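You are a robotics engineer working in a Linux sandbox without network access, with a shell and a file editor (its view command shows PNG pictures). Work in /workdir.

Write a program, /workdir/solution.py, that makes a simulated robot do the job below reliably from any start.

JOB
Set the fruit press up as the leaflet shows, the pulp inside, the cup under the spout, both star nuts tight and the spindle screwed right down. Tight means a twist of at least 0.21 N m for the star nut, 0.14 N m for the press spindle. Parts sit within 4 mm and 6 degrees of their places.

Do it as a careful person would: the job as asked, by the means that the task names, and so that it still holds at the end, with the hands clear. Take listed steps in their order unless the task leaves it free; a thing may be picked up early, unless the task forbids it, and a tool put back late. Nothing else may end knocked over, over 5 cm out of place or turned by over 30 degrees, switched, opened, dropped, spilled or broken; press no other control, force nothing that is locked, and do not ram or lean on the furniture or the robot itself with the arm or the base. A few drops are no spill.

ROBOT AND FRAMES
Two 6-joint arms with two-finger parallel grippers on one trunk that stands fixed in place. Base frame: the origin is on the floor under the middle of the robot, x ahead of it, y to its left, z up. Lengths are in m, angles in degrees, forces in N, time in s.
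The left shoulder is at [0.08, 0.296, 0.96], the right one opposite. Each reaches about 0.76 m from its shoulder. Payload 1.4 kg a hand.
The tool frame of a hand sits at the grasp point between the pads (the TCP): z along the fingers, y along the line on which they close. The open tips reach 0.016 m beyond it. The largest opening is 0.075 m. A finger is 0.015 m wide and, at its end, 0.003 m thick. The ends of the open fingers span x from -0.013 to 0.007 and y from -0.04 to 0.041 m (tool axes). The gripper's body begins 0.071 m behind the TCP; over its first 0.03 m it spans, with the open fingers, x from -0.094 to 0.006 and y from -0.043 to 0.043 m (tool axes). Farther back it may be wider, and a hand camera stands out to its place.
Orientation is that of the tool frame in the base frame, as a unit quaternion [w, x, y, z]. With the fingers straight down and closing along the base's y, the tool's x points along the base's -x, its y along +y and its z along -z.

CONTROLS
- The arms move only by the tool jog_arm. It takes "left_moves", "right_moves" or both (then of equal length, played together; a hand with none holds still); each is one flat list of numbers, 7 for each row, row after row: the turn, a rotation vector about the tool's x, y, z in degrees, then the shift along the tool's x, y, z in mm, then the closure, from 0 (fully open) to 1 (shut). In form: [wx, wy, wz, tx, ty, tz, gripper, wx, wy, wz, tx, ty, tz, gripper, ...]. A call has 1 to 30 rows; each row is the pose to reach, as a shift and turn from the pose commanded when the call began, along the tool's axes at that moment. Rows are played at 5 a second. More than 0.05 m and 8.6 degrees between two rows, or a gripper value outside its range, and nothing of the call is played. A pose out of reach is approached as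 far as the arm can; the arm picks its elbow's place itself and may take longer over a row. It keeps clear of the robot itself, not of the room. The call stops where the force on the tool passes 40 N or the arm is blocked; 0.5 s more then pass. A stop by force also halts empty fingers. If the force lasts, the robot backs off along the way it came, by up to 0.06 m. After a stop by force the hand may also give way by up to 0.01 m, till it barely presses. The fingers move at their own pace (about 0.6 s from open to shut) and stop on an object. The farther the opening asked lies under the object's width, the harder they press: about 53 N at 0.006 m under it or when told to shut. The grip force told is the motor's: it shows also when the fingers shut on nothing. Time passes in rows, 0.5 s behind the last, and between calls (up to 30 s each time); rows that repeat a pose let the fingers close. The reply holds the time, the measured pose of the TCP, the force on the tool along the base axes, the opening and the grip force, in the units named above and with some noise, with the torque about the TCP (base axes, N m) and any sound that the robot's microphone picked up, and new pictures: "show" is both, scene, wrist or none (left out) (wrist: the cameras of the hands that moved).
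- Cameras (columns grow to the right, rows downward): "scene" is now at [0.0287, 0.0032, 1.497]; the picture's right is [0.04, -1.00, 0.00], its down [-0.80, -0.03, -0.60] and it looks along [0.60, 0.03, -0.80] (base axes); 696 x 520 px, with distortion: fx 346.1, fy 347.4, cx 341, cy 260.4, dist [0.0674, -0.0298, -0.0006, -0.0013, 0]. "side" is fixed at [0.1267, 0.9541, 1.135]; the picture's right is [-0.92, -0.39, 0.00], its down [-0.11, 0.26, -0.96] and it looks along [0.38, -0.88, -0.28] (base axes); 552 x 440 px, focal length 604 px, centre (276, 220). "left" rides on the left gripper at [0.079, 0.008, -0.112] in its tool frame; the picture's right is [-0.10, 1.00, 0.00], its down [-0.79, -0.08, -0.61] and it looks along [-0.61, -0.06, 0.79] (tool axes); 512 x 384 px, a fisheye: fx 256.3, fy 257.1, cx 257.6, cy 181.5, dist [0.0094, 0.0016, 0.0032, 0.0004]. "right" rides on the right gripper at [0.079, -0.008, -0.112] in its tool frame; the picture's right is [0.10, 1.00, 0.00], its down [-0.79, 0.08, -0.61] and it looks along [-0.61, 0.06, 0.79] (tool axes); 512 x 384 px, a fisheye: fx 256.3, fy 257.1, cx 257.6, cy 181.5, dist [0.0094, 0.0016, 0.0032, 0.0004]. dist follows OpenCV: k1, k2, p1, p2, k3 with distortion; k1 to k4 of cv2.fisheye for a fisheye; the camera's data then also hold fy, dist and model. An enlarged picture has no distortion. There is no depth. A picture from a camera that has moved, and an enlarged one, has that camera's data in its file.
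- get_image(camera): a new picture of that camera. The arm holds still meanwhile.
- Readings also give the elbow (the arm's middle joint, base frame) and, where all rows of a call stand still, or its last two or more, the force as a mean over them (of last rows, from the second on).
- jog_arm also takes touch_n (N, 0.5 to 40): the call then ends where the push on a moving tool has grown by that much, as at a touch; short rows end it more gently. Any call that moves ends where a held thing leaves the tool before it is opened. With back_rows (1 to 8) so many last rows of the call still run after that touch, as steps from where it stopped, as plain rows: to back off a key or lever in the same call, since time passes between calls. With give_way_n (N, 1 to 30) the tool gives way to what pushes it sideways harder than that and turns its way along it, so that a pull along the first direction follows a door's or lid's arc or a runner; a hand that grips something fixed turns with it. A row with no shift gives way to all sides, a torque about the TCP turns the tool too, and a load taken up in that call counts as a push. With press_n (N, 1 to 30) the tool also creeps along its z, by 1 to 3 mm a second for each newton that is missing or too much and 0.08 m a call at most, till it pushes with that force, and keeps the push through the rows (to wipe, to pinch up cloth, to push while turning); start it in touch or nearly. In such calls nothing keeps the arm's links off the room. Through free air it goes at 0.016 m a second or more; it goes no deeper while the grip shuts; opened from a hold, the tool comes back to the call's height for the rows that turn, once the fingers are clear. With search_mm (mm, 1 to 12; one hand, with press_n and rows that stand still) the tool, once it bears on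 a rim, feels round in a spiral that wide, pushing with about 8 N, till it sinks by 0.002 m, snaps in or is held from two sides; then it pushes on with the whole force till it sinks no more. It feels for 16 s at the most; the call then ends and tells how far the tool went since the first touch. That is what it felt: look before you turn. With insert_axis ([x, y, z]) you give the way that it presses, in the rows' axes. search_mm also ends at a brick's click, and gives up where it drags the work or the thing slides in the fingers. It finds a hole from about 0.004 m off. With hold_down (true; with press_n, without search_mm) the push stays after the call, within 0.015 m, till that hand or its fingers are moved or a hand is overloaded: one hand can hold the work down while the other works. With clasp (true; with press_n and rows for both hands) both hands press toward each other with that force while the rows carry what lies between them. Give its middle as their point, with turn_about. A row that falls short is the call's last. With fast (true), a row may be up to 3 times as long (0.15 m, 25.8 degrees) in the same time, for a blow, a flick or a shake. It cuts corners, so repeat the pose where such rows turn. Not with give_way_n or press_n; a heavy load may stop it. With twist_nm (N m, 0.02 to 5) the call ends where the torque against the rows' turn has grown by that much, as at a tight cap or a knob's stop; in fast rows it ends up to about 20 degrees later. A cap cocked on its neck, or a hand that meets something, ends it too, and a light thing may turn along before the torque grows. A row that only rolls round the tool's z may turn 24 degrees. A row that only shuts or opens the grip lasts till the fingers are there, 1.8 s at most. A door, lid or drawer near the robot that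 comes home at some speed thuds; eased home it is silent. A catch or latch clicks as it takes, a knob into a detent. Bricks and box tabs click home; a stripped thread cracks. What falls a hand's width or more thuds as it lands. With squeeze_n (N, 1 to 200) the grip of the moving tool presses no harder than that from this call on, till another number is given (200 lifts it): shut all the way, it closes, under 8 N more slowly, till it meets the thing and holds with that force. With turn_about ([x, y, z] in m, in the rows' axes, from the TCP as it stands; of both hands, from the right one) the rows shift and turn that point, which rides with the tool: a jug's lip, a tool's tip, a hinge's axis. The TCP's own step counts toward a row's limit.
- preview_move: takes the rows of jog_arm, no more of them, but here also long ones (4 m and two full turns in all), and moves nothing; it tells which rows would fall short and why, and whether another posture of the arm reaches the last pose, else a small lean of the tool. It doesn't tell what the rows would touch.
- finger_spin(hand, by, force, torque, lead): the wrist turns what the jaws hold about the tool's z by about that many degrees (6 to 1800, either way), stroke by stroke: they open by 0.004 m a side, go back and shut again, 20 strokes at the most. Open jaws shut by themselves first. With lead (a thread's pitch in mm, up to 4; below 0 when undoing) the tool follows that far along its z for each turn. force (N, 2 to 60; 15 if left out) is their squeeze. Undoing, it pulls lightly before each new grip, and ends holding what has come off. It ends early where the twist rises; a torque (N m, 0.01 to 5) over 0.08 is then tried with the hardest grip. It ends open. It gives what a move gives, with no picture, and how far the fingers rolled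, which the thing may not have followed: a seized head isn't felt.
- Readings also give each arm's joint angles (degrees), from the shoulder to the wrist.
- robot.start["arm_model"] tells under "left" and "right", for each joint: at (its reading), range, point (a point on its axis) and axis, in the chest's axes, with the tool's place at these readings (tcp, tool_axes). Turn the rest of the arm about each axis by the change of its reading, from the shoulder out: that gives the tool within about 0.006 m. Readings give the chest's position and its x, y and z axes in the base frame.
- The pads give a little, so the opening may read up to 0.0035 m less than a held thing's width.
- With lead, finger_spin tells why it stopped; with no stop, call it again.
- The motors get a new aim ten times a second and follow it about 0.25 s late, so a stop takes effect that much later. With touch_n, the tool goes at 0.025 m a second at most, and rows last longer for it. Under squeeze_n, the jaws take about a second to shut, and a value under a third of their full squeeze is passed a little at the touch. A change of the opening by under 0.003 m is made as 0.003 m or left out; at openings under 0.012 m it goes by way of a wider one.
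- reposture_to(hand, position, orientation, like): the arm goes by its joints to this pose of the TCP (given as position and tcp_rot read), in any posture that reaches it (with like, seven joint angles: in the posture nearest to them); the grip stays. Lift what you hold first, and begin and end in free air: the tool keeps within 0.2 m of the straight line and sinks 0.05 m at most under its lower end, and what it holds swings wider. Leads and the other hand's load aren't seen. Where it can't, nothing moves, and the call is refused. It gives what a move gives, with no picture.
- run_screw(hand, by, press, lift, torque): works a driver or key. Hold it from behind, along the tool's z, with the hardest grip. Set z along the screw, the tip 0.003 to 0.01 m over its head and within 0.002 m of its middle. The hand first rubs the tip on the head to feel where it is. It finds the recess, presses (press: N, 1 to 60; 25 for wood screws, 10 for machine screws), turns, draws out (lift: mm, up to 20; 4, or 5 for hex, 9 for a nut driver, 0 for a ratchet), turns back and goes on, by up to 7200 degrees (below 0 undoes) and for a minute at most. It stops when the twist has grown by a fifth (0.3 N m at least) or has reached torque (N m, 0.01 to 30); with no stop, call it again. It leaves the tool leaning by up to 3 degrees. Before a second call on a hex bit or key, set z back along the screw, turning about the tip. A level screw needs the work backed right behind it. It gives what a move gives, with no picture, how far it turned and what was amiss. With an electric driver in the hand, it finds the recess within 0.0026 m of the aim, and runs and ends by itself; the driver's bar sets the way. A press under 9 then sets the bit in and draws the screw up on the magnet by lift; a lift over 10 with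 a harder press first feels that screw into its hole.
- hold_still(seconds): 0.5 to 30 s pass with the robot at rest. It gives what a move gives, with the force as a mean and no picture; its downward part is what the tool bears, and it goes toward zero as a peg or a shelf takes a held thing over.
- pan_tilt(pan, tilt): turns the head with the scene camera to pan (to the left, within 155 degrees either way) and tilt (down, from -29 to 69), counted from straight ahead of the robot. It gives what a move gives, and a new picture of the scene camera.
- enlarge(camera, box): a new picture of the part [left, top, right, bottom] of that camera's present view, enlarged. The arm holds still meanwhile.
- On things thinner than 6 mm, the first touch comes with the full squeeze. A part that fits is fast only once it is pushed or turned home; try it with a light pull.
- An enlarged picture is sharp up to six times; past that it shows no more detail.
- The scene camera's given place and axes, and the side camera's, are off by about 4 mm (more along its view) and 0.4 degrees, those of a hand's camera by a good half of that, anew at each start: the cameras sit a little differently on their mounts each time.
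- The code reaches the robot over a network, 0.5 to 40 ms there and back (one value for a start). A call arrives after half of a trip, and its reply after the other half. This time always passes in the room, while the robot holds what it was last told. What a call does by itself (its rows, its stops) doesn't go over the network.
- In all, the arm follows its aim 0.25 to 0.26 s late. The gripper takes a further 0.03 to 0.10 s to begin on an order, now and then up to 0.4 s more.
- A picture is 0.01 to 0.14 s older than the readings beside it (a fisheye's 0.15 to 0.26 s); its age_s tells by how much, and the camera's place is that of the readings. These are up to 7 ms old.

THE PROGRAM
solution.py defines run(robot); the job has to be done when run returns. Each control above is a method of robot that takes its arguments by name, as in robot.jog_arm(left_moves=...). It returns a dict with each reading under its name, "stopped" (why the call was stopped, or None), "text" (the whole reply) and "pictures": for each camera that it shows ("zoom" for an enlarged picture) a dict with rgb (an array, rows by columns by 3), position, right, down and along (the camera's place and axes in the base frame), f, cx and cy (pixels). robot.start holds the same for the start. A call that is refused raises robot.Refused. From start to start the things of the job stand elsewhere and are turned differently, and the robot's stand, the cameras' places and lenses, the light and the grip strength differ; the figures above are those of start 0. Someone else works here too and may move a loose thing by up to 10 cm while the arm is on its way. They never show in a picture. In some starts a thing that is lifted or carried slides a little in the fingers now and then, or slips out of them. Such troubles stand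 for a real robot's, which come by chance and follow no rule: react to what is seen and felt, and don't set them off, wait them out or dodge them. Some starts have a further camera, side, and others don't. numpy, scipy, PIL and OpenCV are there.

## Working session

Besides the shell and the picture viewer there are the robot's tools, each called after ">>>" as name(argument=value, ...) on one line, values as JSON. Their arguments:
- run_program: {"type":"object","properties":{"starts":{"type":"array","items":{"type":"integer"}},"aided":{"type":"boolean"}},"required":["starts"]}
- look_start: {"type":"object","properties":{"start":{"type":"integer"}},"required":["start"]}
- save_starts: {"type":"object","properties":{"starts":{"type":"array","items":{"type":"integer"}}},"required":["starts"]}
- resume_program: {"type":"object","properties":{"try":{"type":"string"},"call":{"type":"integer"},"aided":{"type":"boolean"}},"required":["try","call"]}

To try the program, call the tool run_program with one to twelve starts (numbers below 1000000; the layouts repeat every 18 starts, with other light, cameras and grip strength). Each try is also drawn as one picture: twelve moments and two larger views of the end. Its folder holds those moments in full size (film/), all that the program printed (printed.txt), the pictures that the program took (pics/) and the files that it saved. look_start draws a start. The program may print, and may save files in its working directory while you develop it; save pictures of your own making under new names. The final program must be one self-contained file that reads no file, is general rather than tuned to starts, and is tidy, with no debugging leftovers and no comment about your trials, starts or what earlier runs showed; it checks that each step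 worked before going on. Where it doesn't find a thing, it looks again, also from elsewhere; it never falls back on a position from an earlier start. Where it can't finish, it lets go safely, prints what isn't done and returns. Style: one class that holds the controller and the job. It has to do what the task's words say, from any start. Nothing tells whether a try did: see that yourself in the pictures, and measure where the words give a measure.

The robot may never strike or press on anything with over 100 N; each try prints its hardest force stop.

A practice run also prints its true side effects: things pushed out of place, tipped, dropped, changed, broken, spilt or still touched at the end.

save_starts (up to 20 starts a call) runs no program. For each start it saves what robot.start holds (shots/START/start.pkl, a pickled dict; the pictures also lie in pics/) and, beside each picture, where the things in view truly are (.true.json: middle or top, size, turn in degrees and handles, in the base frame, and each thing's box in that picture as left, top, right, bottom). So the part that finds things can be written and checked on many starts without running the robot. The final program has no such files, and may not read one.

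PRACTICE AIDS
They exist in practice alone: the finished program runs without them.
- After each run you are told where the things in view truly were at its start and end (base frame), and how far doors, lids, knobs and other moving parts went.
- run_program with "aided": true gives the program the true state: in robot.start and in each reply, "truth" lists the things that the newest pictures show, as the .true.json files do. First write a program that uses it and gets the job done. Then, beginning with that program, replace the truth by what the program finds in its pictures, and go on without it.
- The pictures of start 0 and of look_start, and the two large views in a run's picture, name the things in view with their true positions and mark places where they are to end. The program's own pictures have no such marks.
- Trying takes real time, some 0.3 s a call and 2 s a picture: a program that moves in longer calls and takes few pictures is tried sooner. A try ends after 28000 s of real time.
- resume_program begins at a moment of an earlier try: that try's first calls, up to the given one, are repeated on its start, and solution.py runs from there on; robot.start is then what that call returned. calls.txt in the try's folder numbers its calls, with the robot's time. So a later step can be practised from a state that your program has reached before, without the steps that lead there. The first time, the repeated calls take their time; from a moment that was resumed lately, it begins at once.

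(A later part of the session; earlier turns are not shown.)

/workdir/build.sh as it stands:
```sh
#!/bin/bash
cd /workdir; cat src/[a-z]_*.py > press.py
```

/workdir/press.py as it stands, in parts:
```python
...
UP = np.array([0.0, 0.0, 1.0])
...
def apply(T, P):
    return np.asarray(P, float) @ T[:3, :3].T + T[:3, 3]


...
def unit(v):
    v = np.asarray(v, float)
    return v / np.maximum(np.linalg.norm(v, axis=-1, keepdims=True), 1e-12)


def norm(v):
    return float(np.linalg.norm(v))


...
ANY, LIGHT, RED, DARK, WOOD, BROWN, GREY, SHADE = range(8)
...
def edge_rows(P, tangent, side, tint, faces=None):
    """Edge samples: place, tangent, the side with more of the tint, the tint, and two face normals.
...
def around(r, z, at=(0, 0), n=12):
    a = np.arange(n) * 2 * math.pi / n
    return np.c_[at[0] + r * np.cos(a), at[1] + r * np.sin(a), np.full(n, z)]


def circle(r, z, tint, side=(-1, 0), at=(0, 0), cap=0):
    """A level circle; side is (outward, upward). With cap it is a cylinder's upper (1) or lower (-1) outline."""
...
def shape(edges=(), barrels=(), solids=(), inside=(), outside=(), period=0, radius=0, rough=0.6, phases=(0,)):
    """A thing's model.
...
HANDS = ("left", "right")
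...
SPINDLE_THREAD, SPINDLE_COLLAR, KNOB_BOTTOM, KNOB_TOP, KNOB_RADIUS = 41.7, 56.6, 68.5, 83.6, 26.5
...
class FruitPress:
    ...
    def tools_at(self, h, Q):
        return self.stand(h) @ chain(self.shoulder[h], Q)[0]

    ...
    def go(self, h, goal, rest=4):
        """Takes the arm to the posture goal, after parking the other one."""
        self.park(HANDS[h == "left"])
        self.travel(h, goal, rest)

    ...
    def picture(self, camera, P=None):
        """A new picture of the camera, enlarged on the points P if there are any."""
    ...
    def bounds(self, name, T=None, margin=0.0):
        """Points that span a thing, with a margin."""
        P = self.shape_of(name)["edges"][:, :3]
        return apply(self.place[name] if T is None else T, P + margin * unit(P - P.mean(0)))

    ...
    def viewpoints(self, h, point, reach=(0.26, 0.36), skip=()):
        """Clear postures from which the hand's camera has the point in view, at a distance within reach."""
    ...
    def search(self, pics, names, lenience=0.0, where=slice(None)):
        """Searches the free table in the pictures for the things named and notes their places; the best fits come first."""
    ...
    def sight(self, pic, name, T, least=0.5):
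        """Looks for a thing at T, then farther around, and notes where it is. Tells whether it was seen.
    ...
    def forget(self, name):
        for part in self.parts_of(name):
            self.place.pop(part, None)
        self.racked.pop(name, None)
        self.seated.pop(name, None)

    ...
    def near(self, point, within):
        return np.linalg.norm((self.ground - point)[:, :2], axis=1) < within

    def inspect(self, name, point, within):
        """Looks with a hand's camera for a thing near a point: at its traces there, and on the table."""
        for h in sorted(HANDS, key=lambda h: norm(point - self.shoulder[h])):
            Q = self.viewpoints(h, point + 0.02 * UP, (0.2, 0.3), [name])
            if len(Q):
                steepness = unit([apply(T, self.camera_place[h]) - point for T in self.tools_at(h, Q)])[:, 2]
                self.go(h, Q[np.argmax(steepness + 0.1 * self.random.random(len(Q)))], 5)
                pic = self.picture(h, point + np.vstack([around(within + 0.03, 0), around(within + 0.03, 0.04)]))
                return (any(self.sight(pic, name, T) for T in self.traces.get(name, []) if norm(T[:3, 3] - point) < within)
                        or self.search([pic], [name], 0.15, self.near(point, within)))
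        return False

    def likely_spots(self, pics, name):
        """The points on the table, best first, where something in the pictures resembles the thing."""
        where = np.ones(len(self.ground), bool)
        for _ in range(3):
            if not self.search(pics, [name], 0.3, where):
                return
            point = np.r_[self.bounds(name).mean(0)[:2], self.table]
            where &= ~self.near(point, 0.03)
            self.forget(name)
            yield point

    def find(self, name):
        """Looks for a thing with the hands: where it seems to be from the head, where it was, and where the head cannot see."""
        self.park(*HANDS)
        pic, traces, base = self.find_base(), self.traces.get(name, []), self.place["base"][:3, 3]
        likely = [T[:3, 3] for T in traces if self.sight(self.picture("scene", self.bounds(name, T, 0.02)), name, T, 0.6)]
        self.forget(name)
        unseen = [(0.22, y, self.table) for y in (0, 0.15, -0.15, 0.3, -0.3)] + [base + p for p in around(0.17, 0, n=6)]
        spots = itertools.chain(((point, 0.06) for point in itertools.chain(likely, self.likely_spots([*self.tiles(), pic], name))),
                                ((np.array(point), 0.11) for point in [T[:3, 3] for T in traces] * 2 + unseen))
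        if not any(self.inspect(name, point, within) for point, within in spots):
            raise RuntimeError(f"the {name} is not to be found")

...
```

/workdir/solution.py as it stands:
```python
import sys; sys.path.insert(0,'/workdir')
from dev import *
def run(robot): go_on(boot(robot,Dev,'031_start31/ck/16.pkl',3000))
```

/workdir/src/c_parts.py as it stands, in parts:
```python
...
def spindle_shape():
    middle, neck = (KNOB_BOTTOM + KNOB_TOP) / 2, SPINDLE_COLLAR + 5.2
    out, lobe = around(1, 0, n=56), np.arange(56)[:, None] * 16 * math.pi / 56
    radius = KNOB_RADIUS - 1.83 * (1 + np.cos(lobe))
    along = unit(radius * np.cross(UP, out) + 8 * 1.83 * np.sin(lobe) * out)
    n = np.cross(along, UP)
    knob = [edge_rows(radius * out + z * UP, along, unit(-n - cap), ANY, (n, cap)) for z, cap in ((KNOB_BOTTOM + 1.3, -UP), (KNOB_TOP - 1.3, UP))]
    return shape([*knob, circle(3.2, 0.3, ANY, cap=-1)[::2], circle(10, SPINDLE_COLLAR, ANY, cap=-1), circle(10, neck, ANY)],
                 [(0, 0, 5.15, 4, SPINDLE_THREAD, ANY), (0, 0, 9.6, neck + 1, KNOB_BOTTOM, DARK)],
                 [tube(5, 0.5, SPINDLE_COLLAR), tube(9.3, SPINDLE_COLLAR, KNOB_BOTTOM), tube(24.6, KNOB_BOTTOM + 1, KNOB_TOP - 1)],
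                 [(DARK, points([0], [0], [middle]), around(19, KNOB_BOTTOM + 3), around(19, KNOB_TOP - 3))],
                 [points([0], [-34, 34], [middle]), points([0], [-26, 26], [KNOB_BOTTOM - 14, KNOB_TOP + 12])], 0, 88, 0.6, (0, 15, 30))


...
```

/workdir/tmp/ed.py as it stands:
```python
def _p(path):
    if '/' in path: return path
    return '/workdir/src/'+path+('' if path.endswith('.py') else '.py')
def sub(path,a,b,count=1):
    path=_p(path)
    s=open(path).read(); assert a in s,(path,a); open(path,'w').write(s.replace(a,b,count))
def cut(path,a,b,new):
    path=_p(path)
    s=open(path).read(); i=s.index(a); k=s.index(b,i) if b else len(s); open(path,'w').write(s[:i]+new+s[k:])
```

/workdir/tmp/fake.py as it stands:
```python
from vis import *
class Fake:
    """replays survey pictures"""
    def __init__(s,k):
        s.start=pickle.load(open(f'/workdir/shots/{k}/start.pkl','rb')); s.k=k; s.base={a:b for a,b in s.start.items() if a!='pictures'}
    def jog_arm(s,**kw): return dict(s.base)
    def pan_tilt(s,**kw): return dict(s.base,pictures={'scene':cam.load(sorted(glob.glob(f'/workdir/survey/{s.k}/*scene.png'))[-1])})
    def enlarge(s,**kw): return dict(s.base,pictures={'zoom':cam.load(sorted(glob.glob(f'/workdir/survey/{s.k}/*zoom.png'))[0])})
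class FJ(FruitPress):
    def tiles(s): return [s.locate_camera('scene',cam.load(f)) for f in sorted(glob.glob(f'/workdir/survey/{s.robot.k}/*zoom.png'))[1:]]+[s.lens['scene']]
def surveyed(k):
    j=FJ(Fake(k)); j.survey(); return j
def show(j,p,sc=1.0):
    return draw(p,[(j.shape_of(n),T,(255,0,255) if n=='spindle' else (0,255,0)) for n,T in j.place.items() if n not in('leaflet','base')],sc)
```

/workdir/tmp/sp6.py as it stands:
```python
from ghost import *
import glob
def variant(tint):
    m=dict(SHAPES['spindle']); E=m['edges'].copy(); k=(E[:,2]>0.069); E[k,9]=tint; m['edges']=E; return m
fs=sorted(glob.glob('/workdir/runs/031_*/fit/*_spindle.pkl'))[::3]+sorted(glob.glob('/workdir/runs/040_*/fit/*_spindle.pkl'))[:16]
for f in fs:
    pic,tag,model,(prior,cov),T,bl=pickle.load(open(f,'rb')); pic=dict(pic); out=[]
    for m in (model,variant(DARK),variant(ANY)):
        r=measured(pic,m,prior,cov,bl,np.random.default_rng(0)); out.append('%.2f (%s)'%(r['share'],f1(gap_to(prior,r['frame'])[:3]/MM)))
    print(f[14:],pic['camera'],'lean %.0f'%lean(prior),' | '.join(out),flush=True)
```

View /workdir/tmp/m.png

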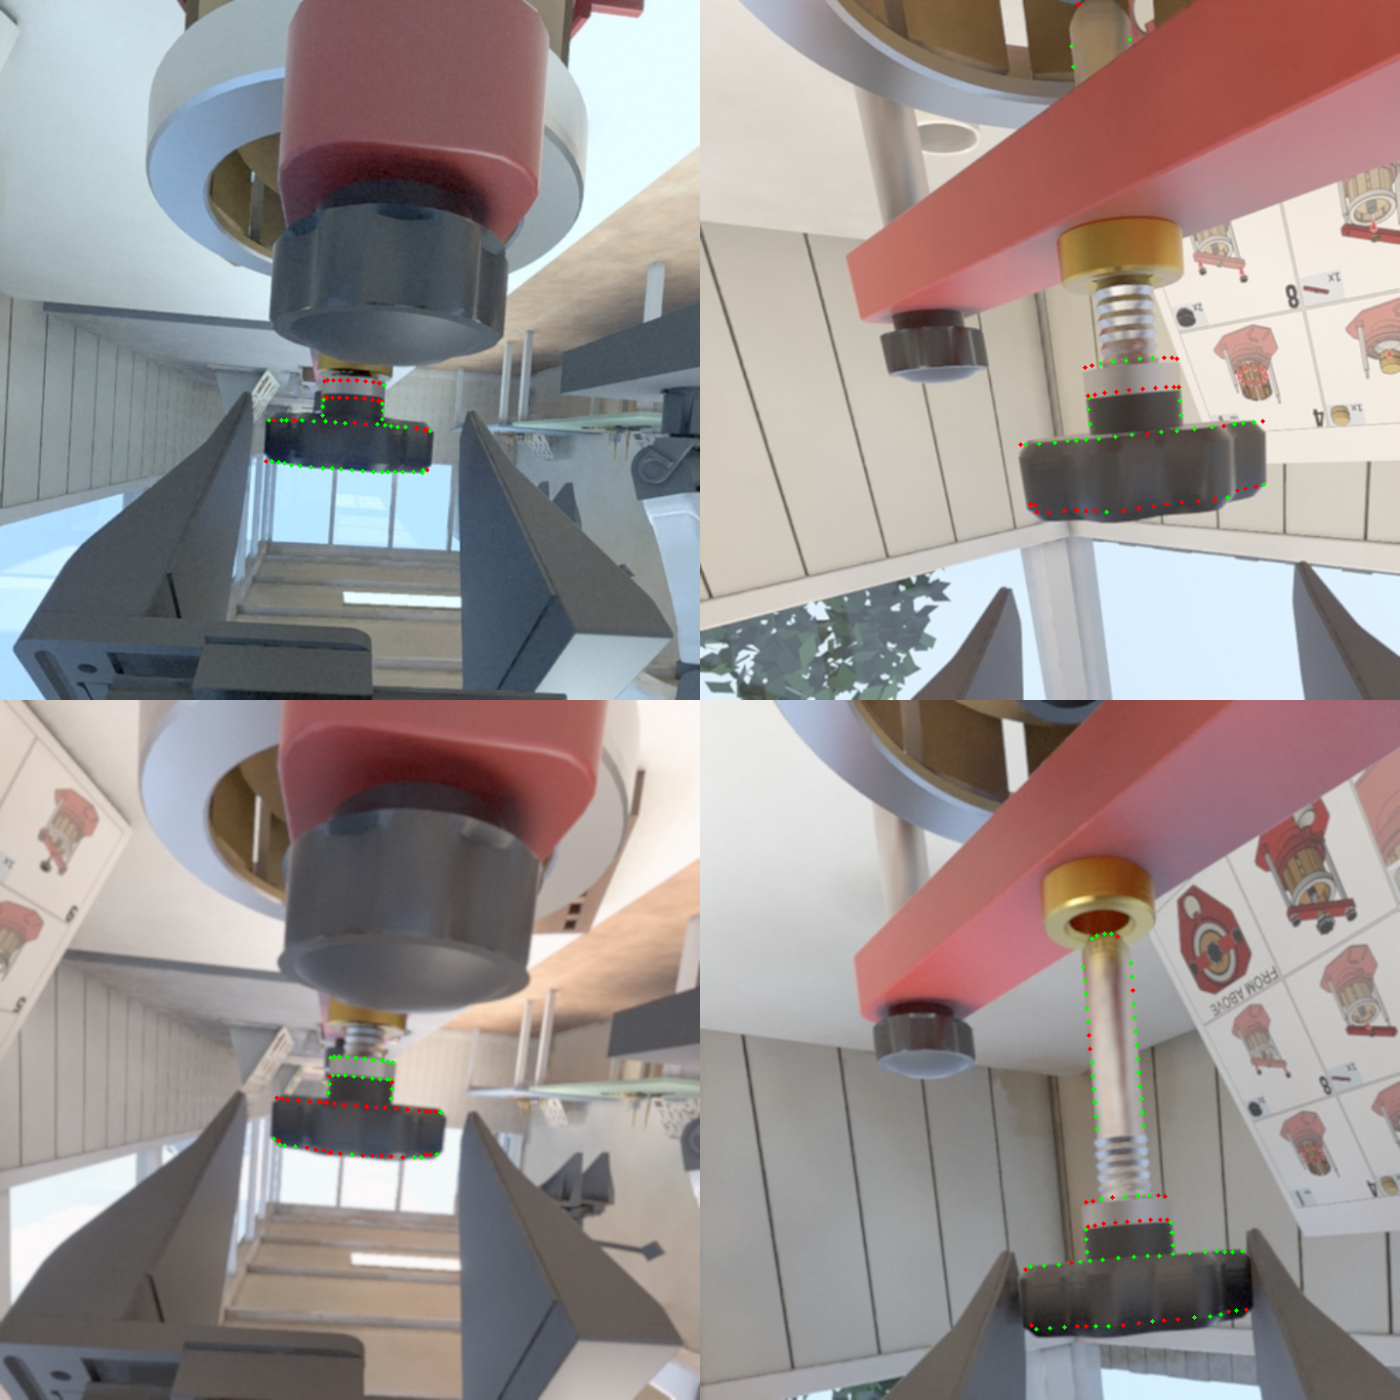

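```bash
cd /workdir/tmp && python - <<'EOF'
from ed import *
cut('c_parts','    knob = [edge_rows(radius * out','    return shape([*knob, circle(3.2',
'''    knob = []
    for z, cap in ((KNOB_BOTTOM, -UP), (KNOB_TOP, UP)):
        rim, bevel = radius * out + z * UP, unit(n + cap)
        knob += [edge_rows(rim - 1.4 * cap, along, -bevel, ANY, (n, bevel)), edge_rows(rim - 1.4 * n, along, -bevel, ANY, (bevel, cap))]
''')
EOF
cd .. && ./build.sh && cd tmp && sed -i 's/for m in (model,variant(DARK),variant(ANY))/for m in (model,SHAPES["spindle"])/' sp6.py && timeout 550 python sp6.py | cut -c1-110
```

```text
031_start18/fit/1233_spindle.pkl left lean 72 0.74 (0.3 0.9 2.1) | 0.79 (1.7 1.8 0.5)
031_start18/fit/1251_spindle.pkl left lean 0 0.89 (0.1 -0.1 0.1) | 0.75 (0.4 -0.2 0.1)
031_start18/fit/1265_spindle.pkl left lean 0 0.74 (-0.0 -0.1 0.9) | 0.85 (-0.0 -0.1 0.8)
031_start18/fit/1320_spindle.pkl left lean 0 0.72 (0.1 -0.2 -0.6) | 0.77 (0.1 -0.2 -0.5)
031_start18/fit/1454_spindle.pkl left lean 0 0.67 (0.1 -0.2 -0.7) | 0.72 (0.1 -0.2 -0.6)
031_start25/fit/1201_spindle.pkl left lean 73 0.94 (0.3 -0.2 0.6) | 0.94 (0.3 -0.2 0.6)
031_start25/fit/1216_spindle.pkl left lean 72 0.57 (-0.3 0.4 2.2) | 0.88 (-0.3 0.4 2.4)
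031_start25/fit/1233_spindle.pkl left lean 0 0.64 (-4.5 4.9 -0.7) | 0.91 (1.7 -1.8 0.2)
031_start25/fit/1271_spindle.pkl right lean 0 0.47 (0.0 0.0 1.4) | 0.83 (0.1 0.0 1.5)
031_start25/fit/1357_spindle.pkl right lean 0 0.52 (-0.0 0.0 -1.1) | 0.87 (-0.0 0.0 -1.0)
031_start32/fit/1601_spindle.pkl left lean 12 0.69 (1.2 2.4 -1.2) | 0.95 (1.2 2.4 -1.2)
031_start32/fit/1611_spindle.pkl left lean 1 0.83 (0.2 -0.0 -0.2) | 0.92 (0.3 -0.0 -0.2)
031_start32/fit/1625_spindle.pkl left lean 1 0.75 (0.1 0.3 0.1) | 0.90 (0.3 0.3 0.0)
031_start32/fit/1652_spindle.pkl right lean 0 0.70 (0.1 0.0 0.5) | 0.74 (0.1 0.1 0.3)
031_start32/fit/1707_spindle.pkl right lean 0 0.76 (-0.0 -0.0 -1.2) | 0.77 (0.0 0.0 -1.4)
031_start34/fit/1209_spindle.pkl left lean 0 0.73 (-1.1 0.3 -0.1) | 0.87 (-0.8 -0.2 -0.1)
031_start34/fit/1223_spindle.pkl left lean 0 0.49 (-0.9 0.2 0.9) | 0.81 (-0.4 -0.3 0.4)
031_start34/fit/1281_spindle.pkl right lean 0 0.53 (-0.0 0.0 -0.5) | 0.84 (-0.1 0.1 -0.4)
031_start34/fit/1394_spindle.pkl right lean 0 0.57 (-0.1 -0.0 -1.5) | 0.82 (-0.1 0.1 -0.9)
031_start35/fit/0894_spindle.pkl left lean 1 0.70 (-1.8 3.1 -0.1) | 0.87 (1.0 0.3 0.3)
031_start35/fit/0908_spindle.pkl left lean 0 0.51 (-0.9 0.2 0.5) | 0.87 (-1.0 0.4 0.5)
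031_start35/fit/1009_spindle.pkl right lean 0 0.80 (-0.1 0.0 -2.2) | 0.92 (-0.1 0.1 -2.4)
031_start35/fit/1081_spindle.pkl right lean 0 0.73 (-0.1 0.0 -1.6) | 0.89 (-0.1 0.1 -1.8)
031_start37/fit/0921_spindle.pkl left lean 1 0.75 (0.4 0.2 -0.1) | 0.88 (0.3 0.2 -0.0)
031_start37/fit/0940_spindle.pkl right lean 0 0.79 (0.1 0.0 0.2) | 0.83 (0.1 0.0 -0.1)
031_start37/fit/0992_spindle.pkl right lean 0 0.86 (-0.1 -0.0 -0.9) | 0.77 (-0.1 0.0 -1.3)
031_start37/fit/1117_spindle.pkl right lean 0 0.84 (0.0 0.1 -1.2) | 0.82 (0.0 0.1 -1.6)
031_start38/fit/0948_spindle.pkl left lean 0 0.81 (0.9 -0.1 0.1) | 0.82 (2.3 -0.3 0.5)
031_start38/fit/0964_spindle.pkl right lean 0 0.78 (-0.1 0.1 1.2) | 0.85 (-0.0 0.1 1.0)
031_start38/fit/1028_spindle.pkl right lean 0 0.62 (-0.0 0.0 -0.9) | 0.81 (-0.1 0.0 -0.8)
031_start38/fit/1188_spindle.pkl right lean 0 0.63 (-0.1 -0.0 -0.9) | 0.76 (-0.1 -0.0 -1.0)
031_start40/fit/0880_spindle.pkl left lean 0 0.69 (0.2 0.3 0.3) | 0.82 (0.7 -0.4 0.3)
031_start40/fit/0896_spindle.pkl left lean 0 0.59 (-0.1 -0.1 0.2) | 0.90 (-0.7 0.9 0.3)
031_start40/fit/0934_spindle.pkl left lean 0 0.58 (0.0 0.0 -0.9) | 0.84 (0.0 0.0 -1.1)
031_start42/fit/0987_spindle.pkl left lean 72 0.49 (1.2 1.2 0.0) | 0.88 (-1.2 -0.1 1.7)
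031_start42/fit/1001_spindle.pkl left lean 0 0.56 (4.8 1.6 2.6) | 0.85 (-0.8 -0.4 1.1)
031_start42/fit/1036_spindle.pkl right lean 0 0.67 (-0.0 0.0 0.0) | 0.84 (-0.0 0.0 -0.1)
031_start42/fit/1094_spindle.pkl right lean 0 0.69 (-0.1 -0.0 -1.3) | 0.75 (-0.1 0.0 -1.6)
040_start31/fit/0892_spindle.pkl right lean 73 0.52 (-0.1 -0.5 3.0) | 0.71 (-0.1 -0.5 2.0)
040_start31/fit/0901_spindle.pkl right lean 49 0.56 (-1.0 0.0 0.4) | 1.00 (-0.1 0.0 -0.4)
040_start31/fit/0905_spindle.pkl right lean 0 0.53 (0.1 2.6 0.7) | 0.94 (0.2 0.0 -0.6)
040_start31/fit/0908_spindle.pkl right lean 0 0.47 (-0.6 -3.7 2.3) | 0.92 (-0.2 -0.9 -0.6)
040_start31/fit/0917_spindle.pkl right lean 0 0.44 (-1.4 0.9 1.3) | 1.00 (0.2 -1.0 2.6)
040_start31/fit/0925_spindle.pkl scene lean 0 0.69 (0.0 0.3 -0.4) | 0.80 (-0.1 0.1 -1.0)
040_start31/fit/0926_spindle.pkl scene lean 73 0.00 (0.0 0.0 0.0) | 0.06 (-23.7 27.8 -0.1)
040_start31/fit/0951_spindle.pkl left lean 73 0.01 (-1.0 0.3 -0.0) | 0.00 (0.0 0.0 0.0)
040_start31/fit/0955_spindle.pkl left lean 73 0.00 (0.0 0.0 0.0) | 0.00 (0.0 0.0 0.0)
040_start31/fit/0959_spindle.pkl left lean 72 0.32 (-10.4 1.4 -0.8) | 0.36 (-11.6 -2.8 -0.7)
040_start31/fit/0967_spindle.pkl scene lean 72 0.38 (-9.9 16.2 -0.0) | 0.40 (-11.0 5.2 -0.1)
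040_start31/fit/0968_spindle.pkl scene lean 0 0.71 (-0.2 0.1 -0.6) | 0.84 (-0.0 0.2 -1.1)
040_start31/fit/0969_spindle.pkl scene lean 73 0.04 (-29.2 27.8 -0.2) | 0.05 (-33.6 23.3 -0.2)
040_start31/fit/0993_spindle.pkl left lean 72 0.32 (-12.4 3.3 -0.1) | 0.43 (-13.5 3.9 -0.1)
040_start31/fit/0997_spindle.pkl left lean 73 0.00 (0.0 0.0 0.0) | 0.00 (0.0 0.0 0.0)
040_start31/fit/1005_spindle.pkl right lean 72 0.06 (-6.2 3.0 0.7) | 0.11 (-10.5 -0.7 0.5)
```

```bash
cd /workdir/tmp && python - <<'EOF'
from ed import *
cut('g_see','    def inspect(self, name, point, within):','    def likely_spots',
'''    def sight_point(self, name, T):
        """The point at which to look for a thing that may be at T."""
        P = self.bounds(name, T)
        return np.r_[P.mean(0)[:2], max(self.table, P[:, 2].max() - 0.04)]

    def inspect(self, name, point, within):
        """Looks with a hand's camera for a thing near a point: at its traces there, and on the table."""
        for h in sorted(HANDS, key=lambda h: norm(point - self.shoulder[h])):
            Q = self.viewpoints(h, point + 0.02 * UP, (0.2, 0.3), [name])
            if len(Q):
                steepness = unit([apply(T, self.camera_place[h]) - point for T in self.tools_at(h, Q)])[:, 2]
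                self.go(h, Q[np.argmax(steepness + 0.1 * self.random.random(len(Q)))], 5)
                pic = self.picture(h, point + np.vstack([around(within + 0.03, 0), around(within + 0.03, 0.04)]))
                if (any(self.sight(pic, name, T) for T in self.traces.get(name, []) if norm(self.sight_point(name, T) - point) < within)
                        or self.search([pic], [name], 0.15, self.near(point, within)) and self.sight(pic, name, self.place[name])):
                    return True
                self.forget(name)
                break
        return False

''')
sub('g_see','''            point = np.r_[self.bounds(name).mean(0)[:2], self.table]
''','''            point = self.sight_point(name, self.place[name])
''')
sub('g_see','''        likely = [T[:3, 3] for T in traces if self.sight(self.picture("scene", self.bounds(name, T, 0.02)), name, T, 0.6)]
''','''        likely = [self.sight_point(name, T) for T in traces if self.sight(self.picture("scene", self.bounds(name, T, 0.02)), name, T, 0.6)]
''')
sub('g_see','[T[:3, 3] for T in traces] * 2 + unseen','[self.sight_point(name, T) for T in traces] * 2 + unseen')
EOF
cd .. && ./build.sh && cat src/h_plan.py
```

```text
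    # ------------------------------------------------------------ choosing grips

    def fallen(self, name):
        return kind_of(name) in FALLEN_GRIPS and name in self.place and lean(self.place[name]) > 45

    def turnings(self, name):
        """The turns that make no difference to a thing."""
        ends = [np.eye(4), END_OVER_END] if kind_of(name) == "stave" and self.fallen(name) else [np.eye(4)]
        return np.array([end @ spun(2, a) for end in ends for a in np.arange(0, 360, self.shape_of(name)["period"] or 15)])

    def efforts(self, h, tools, openings, skip=(), grace=0.0):
        """How awkward each way is, from near limits and near things; infinite where it cannot be gone.

        tools holds the tool's frames as [way, stop], and openings the jaws' opening on each way; grace eases the margins.
        """
        Q = self.joints_at(h, tools)
        room = self.room_in_joints(h, Q).min(1) - 2 + grace
        clear = np.where(room > 0, NO_GAP, 0)
        for stop, opening in itertools.product(range(Q.shape[1]), set(openings)):
            ways = np.flatnonzero((clear > 0) & (openings == opening))
            if len(ways):
                clear[ways] = np.minimum(clear[ways], self.clearance(h, Q[ways, stop], opening, skip, fine=True) + 2 * grace * MM)
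        return np.where(clear > 0, 3 / (room.clip(0) + 0.5) + 3 / (clear.clip(0) / MM + 0.5), np.inf)

    def holds(self, h, name, options, stops, skip=(), grace=0.0):
        """For each grip the least effort of holding the thing at all the frames stops, and the turn that gives it."""
        turnings, poses = self.turnings(name), np.array([g["pose"] for g in options])
        tools = np.array(stops)[None, None] @ turnings[None, :, None] @ poses[:, None, None]
        openings = np.repeat([g["opening"] for g in options], len(turnings))
        effort = self.efforts(h, tools.reshape(-1, len(stops), 4, 4), openings, skip, grace).reshape(len(options), -1)
        return effort.min(1), turnings[effort.argmin(1)]

    def above(self, T, mm):
        """The frame T so much higher, and farther from the robot's platform if it lies close to that."""
        return shift(mm * np.interp(T[0, 3], [0.19, 0.23], [0.35, 0]), 0, mm) @ T

    def ways_to_take(self, h, name, grace):
        """The grips with which the hand can take the thing from where it is."""
        T, options = self.place[name], (FALLEN_GRIPS if self.fallen(name) else GRIPS)[kind_of(name)]
        effort, turn = self.holds(h, name, options, [T, self.above(T, HOVER / 2), self.above(T, HOVER)], grace=grace)
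        return [{"name": name, "hand": h, "grip": g, "take": t, "effort": e + g["cost"] + self.staleness(name, h, g)}
                for g, e, t in zip(options, effort, turn) if e < np.inf]

    def staleness(self, name, h, grip):
        """What speaks against a grip because the thing has been taken much like that before."""
        return sum(0.6 * max(0.0, 1 - norm(rotvec(inv(grip["pose"]) @ pose)) / 0.5) for *before, pose in self.tried if before == [name, h])

    def ways_to_put(self, h, name, target, options, grace=0.0):
        """For each grip the easiest way to put the thing in its place, or None."""
        best = [None] * len(options)
        for approach, drop in itertools.product(target["approaches"], target["drops"]) if options else ():
            corners = np.array([*approach, *{(x, 0, drop): x for x in (target["slide"], 0)}], float)
            stops = [self.beside(target, p) for p in (*corners[::-1], *(corners[1:] + corners[:-1]) / 2)]
            effort, turn = self.holds(h, name, options, stops, [name], grace)
            for i, e in enumerate(effort + 0.06 * drop):
                if e < (best[i]["effort"] if best[i] else np.inf):
                    best[i] = {"effort": e, "put": turn[i], "approach": approach, "drop": drop}
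        return best

    def way_to_put_held(self, target):
        grip = {"pose": inv(self.held["grip"]), "opening": self.held["opening"]}
        return self.ways_to_put(self.held["hand"], self.held["name"], target, [grip], 1.5)[0]

    def target_frame(self, target):
        return target["pose"] if target.get("loose") else self.place["base"] @ target["pose"]

    def beside(self, target, offset):
        """The target's frame shifted by so many millimetres: along its own axes on the press, along the room's on the table."""
        return shift(*offset) @ target["pose"] if target.get("loose") else self.target_frame(target) @ shift(*offset)

    def takes(self, *names, grace=0.0):
        """For each hand the easiest way to take one of these like things with each grip."""
        ways = {h: sorted((way for name in names for way in self.ways_to_take(h, name, grace)), key=lambda way: -way["effort"]) for h in HANDS}
        return {h: list({id(way["grip"]): way for way in ways[h]}.values()) for h in HANDS}

    def easiest(self, name, takes, target):
        """The easiest of the takes whose grip also puts the thing in its place, with the way to do so; or None."""
        plans = [{**take, **put, "effort": take["effort"] + put["effort"]} for h, ways in takes.items()
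                 for take, put in zip(ways, self.ways_to_put(h, name, target, [way["grip"] for way in ways])) if put]
        return min(plans, key=lambda plan: plan["effort"], default=None)

    def free_slots(self):
        return [slot for slot in SLOTS if not any(np.allclose(slot["pose"], T) for T in self.seated.values())]

    def spots(self, name):
        """Places where a thing can be set down for a while: free slots for a stave, and the free table away from its edges."""
        yield from self.free_slots() if kind_of(name) == "stave" else ()
        rim, body = cv2.convexHull(self.ground[:, :2].astype(np.float32)), self.bounds(name, self.rests(name)[0])
        room = 0.04 + np.linalg.norm((body - body.mean(0))[:, :2], axis=1).max()
        frames = (flat(x, y, self.table, yaw) @ frame(-body.mean(0) * [1, 1, 0])
                  for x, y, yaw in self.random.uniform((0.26, -0.48, 0), (0.56, 0.48, 360), (1500, 3))
                  if cv2.pointPolygonTest(rim, (x, y), True) > room)
        free = (T for T in frames if all(distance(self.shape_of(n)["solids"], apply(inv(B) @ T, body)).min() > 0.025
                                         for n, B in self.place.items() if n != name))
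        for T in itertools.islice(free, 100):
            yield dict(seat(T @ self.rests(name)[0], 0, 2.5, from_above(HOVER)), loose=True)

    def choose(self, name, target, grace=0.0):
        """The plan for a thing's next move and where that ends: at the target, or at a spot where it is gripped anew."""
        here, takes = self.place[name], self.takes(name, grace=grace)
        plan = self.easiest(name, takes, target)
        best = (plan["effort"] if plan else np.inf, plan, target)
        for count, spot in enumerate(self.spots(name)):
            if best[0] < EASY + count / 5:
                break
            first = spot is not target and self.easiest(name, takes, spot)
            if first:
                self.place[name] = self.target_frame(spot)
                then = self.easiest(name, self.takes(name), target)
                self.place[name] = here
                best = min(best, ((first["effort"] + then["effort"]) * 0.7 + 2 if then else np.inf, first, spot), key=lambda b: b[0])
        if best[0] == np.inf and grace >= 4:
            raise RuntimeError(f"no grip takes the {name} to its place")
        return best[1:] if best[0] < np.inf else self.choose(name, target, grace + 2)

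    def slot_order(self):
        """The free slots in an order that leaves room for the fingers: worked out backward, the easiest one last."""
        slots, order, takes = self.free_slots(), [], self.takes(*self.racked)
        for h in HANDS:
            efforts = {id(way["grip"]): way["effort"] for way in takes[h]}
            takes[h] = [{"grip": g, "effort": min(3.0, efforts.get(id(g), 3.0))} for g in GRIPS["stave"]]
        self.place.update({f"stave{100 + k}": self.target_frame(slot) for k, slot in enumerate(slots)})

        def effort(k):
            return (self.easiest(f"stave{100 + k}", takes, slots[k]) or {"effort": np.inf})["effort"]

        while len(order) < len(slots):
            order.append(min(set(range(len(slots))) - set(order), key=effort))
            del self.place[f"stave{100 + order[-1]}"]
        return [slots[k] for k in order[::-1]]
```

```bash
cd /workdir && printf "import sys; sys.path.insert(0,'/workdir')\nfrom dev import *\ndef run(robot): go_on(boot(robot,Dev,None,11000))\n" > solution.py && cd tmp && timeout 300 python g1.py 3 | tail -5
```

```text
3 cpu 75 rows 5248 spi:l90/0=1.8 cup:r24/0=0.7 n=19  r18:158 l42:142 r30:135 The press is set up.
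```

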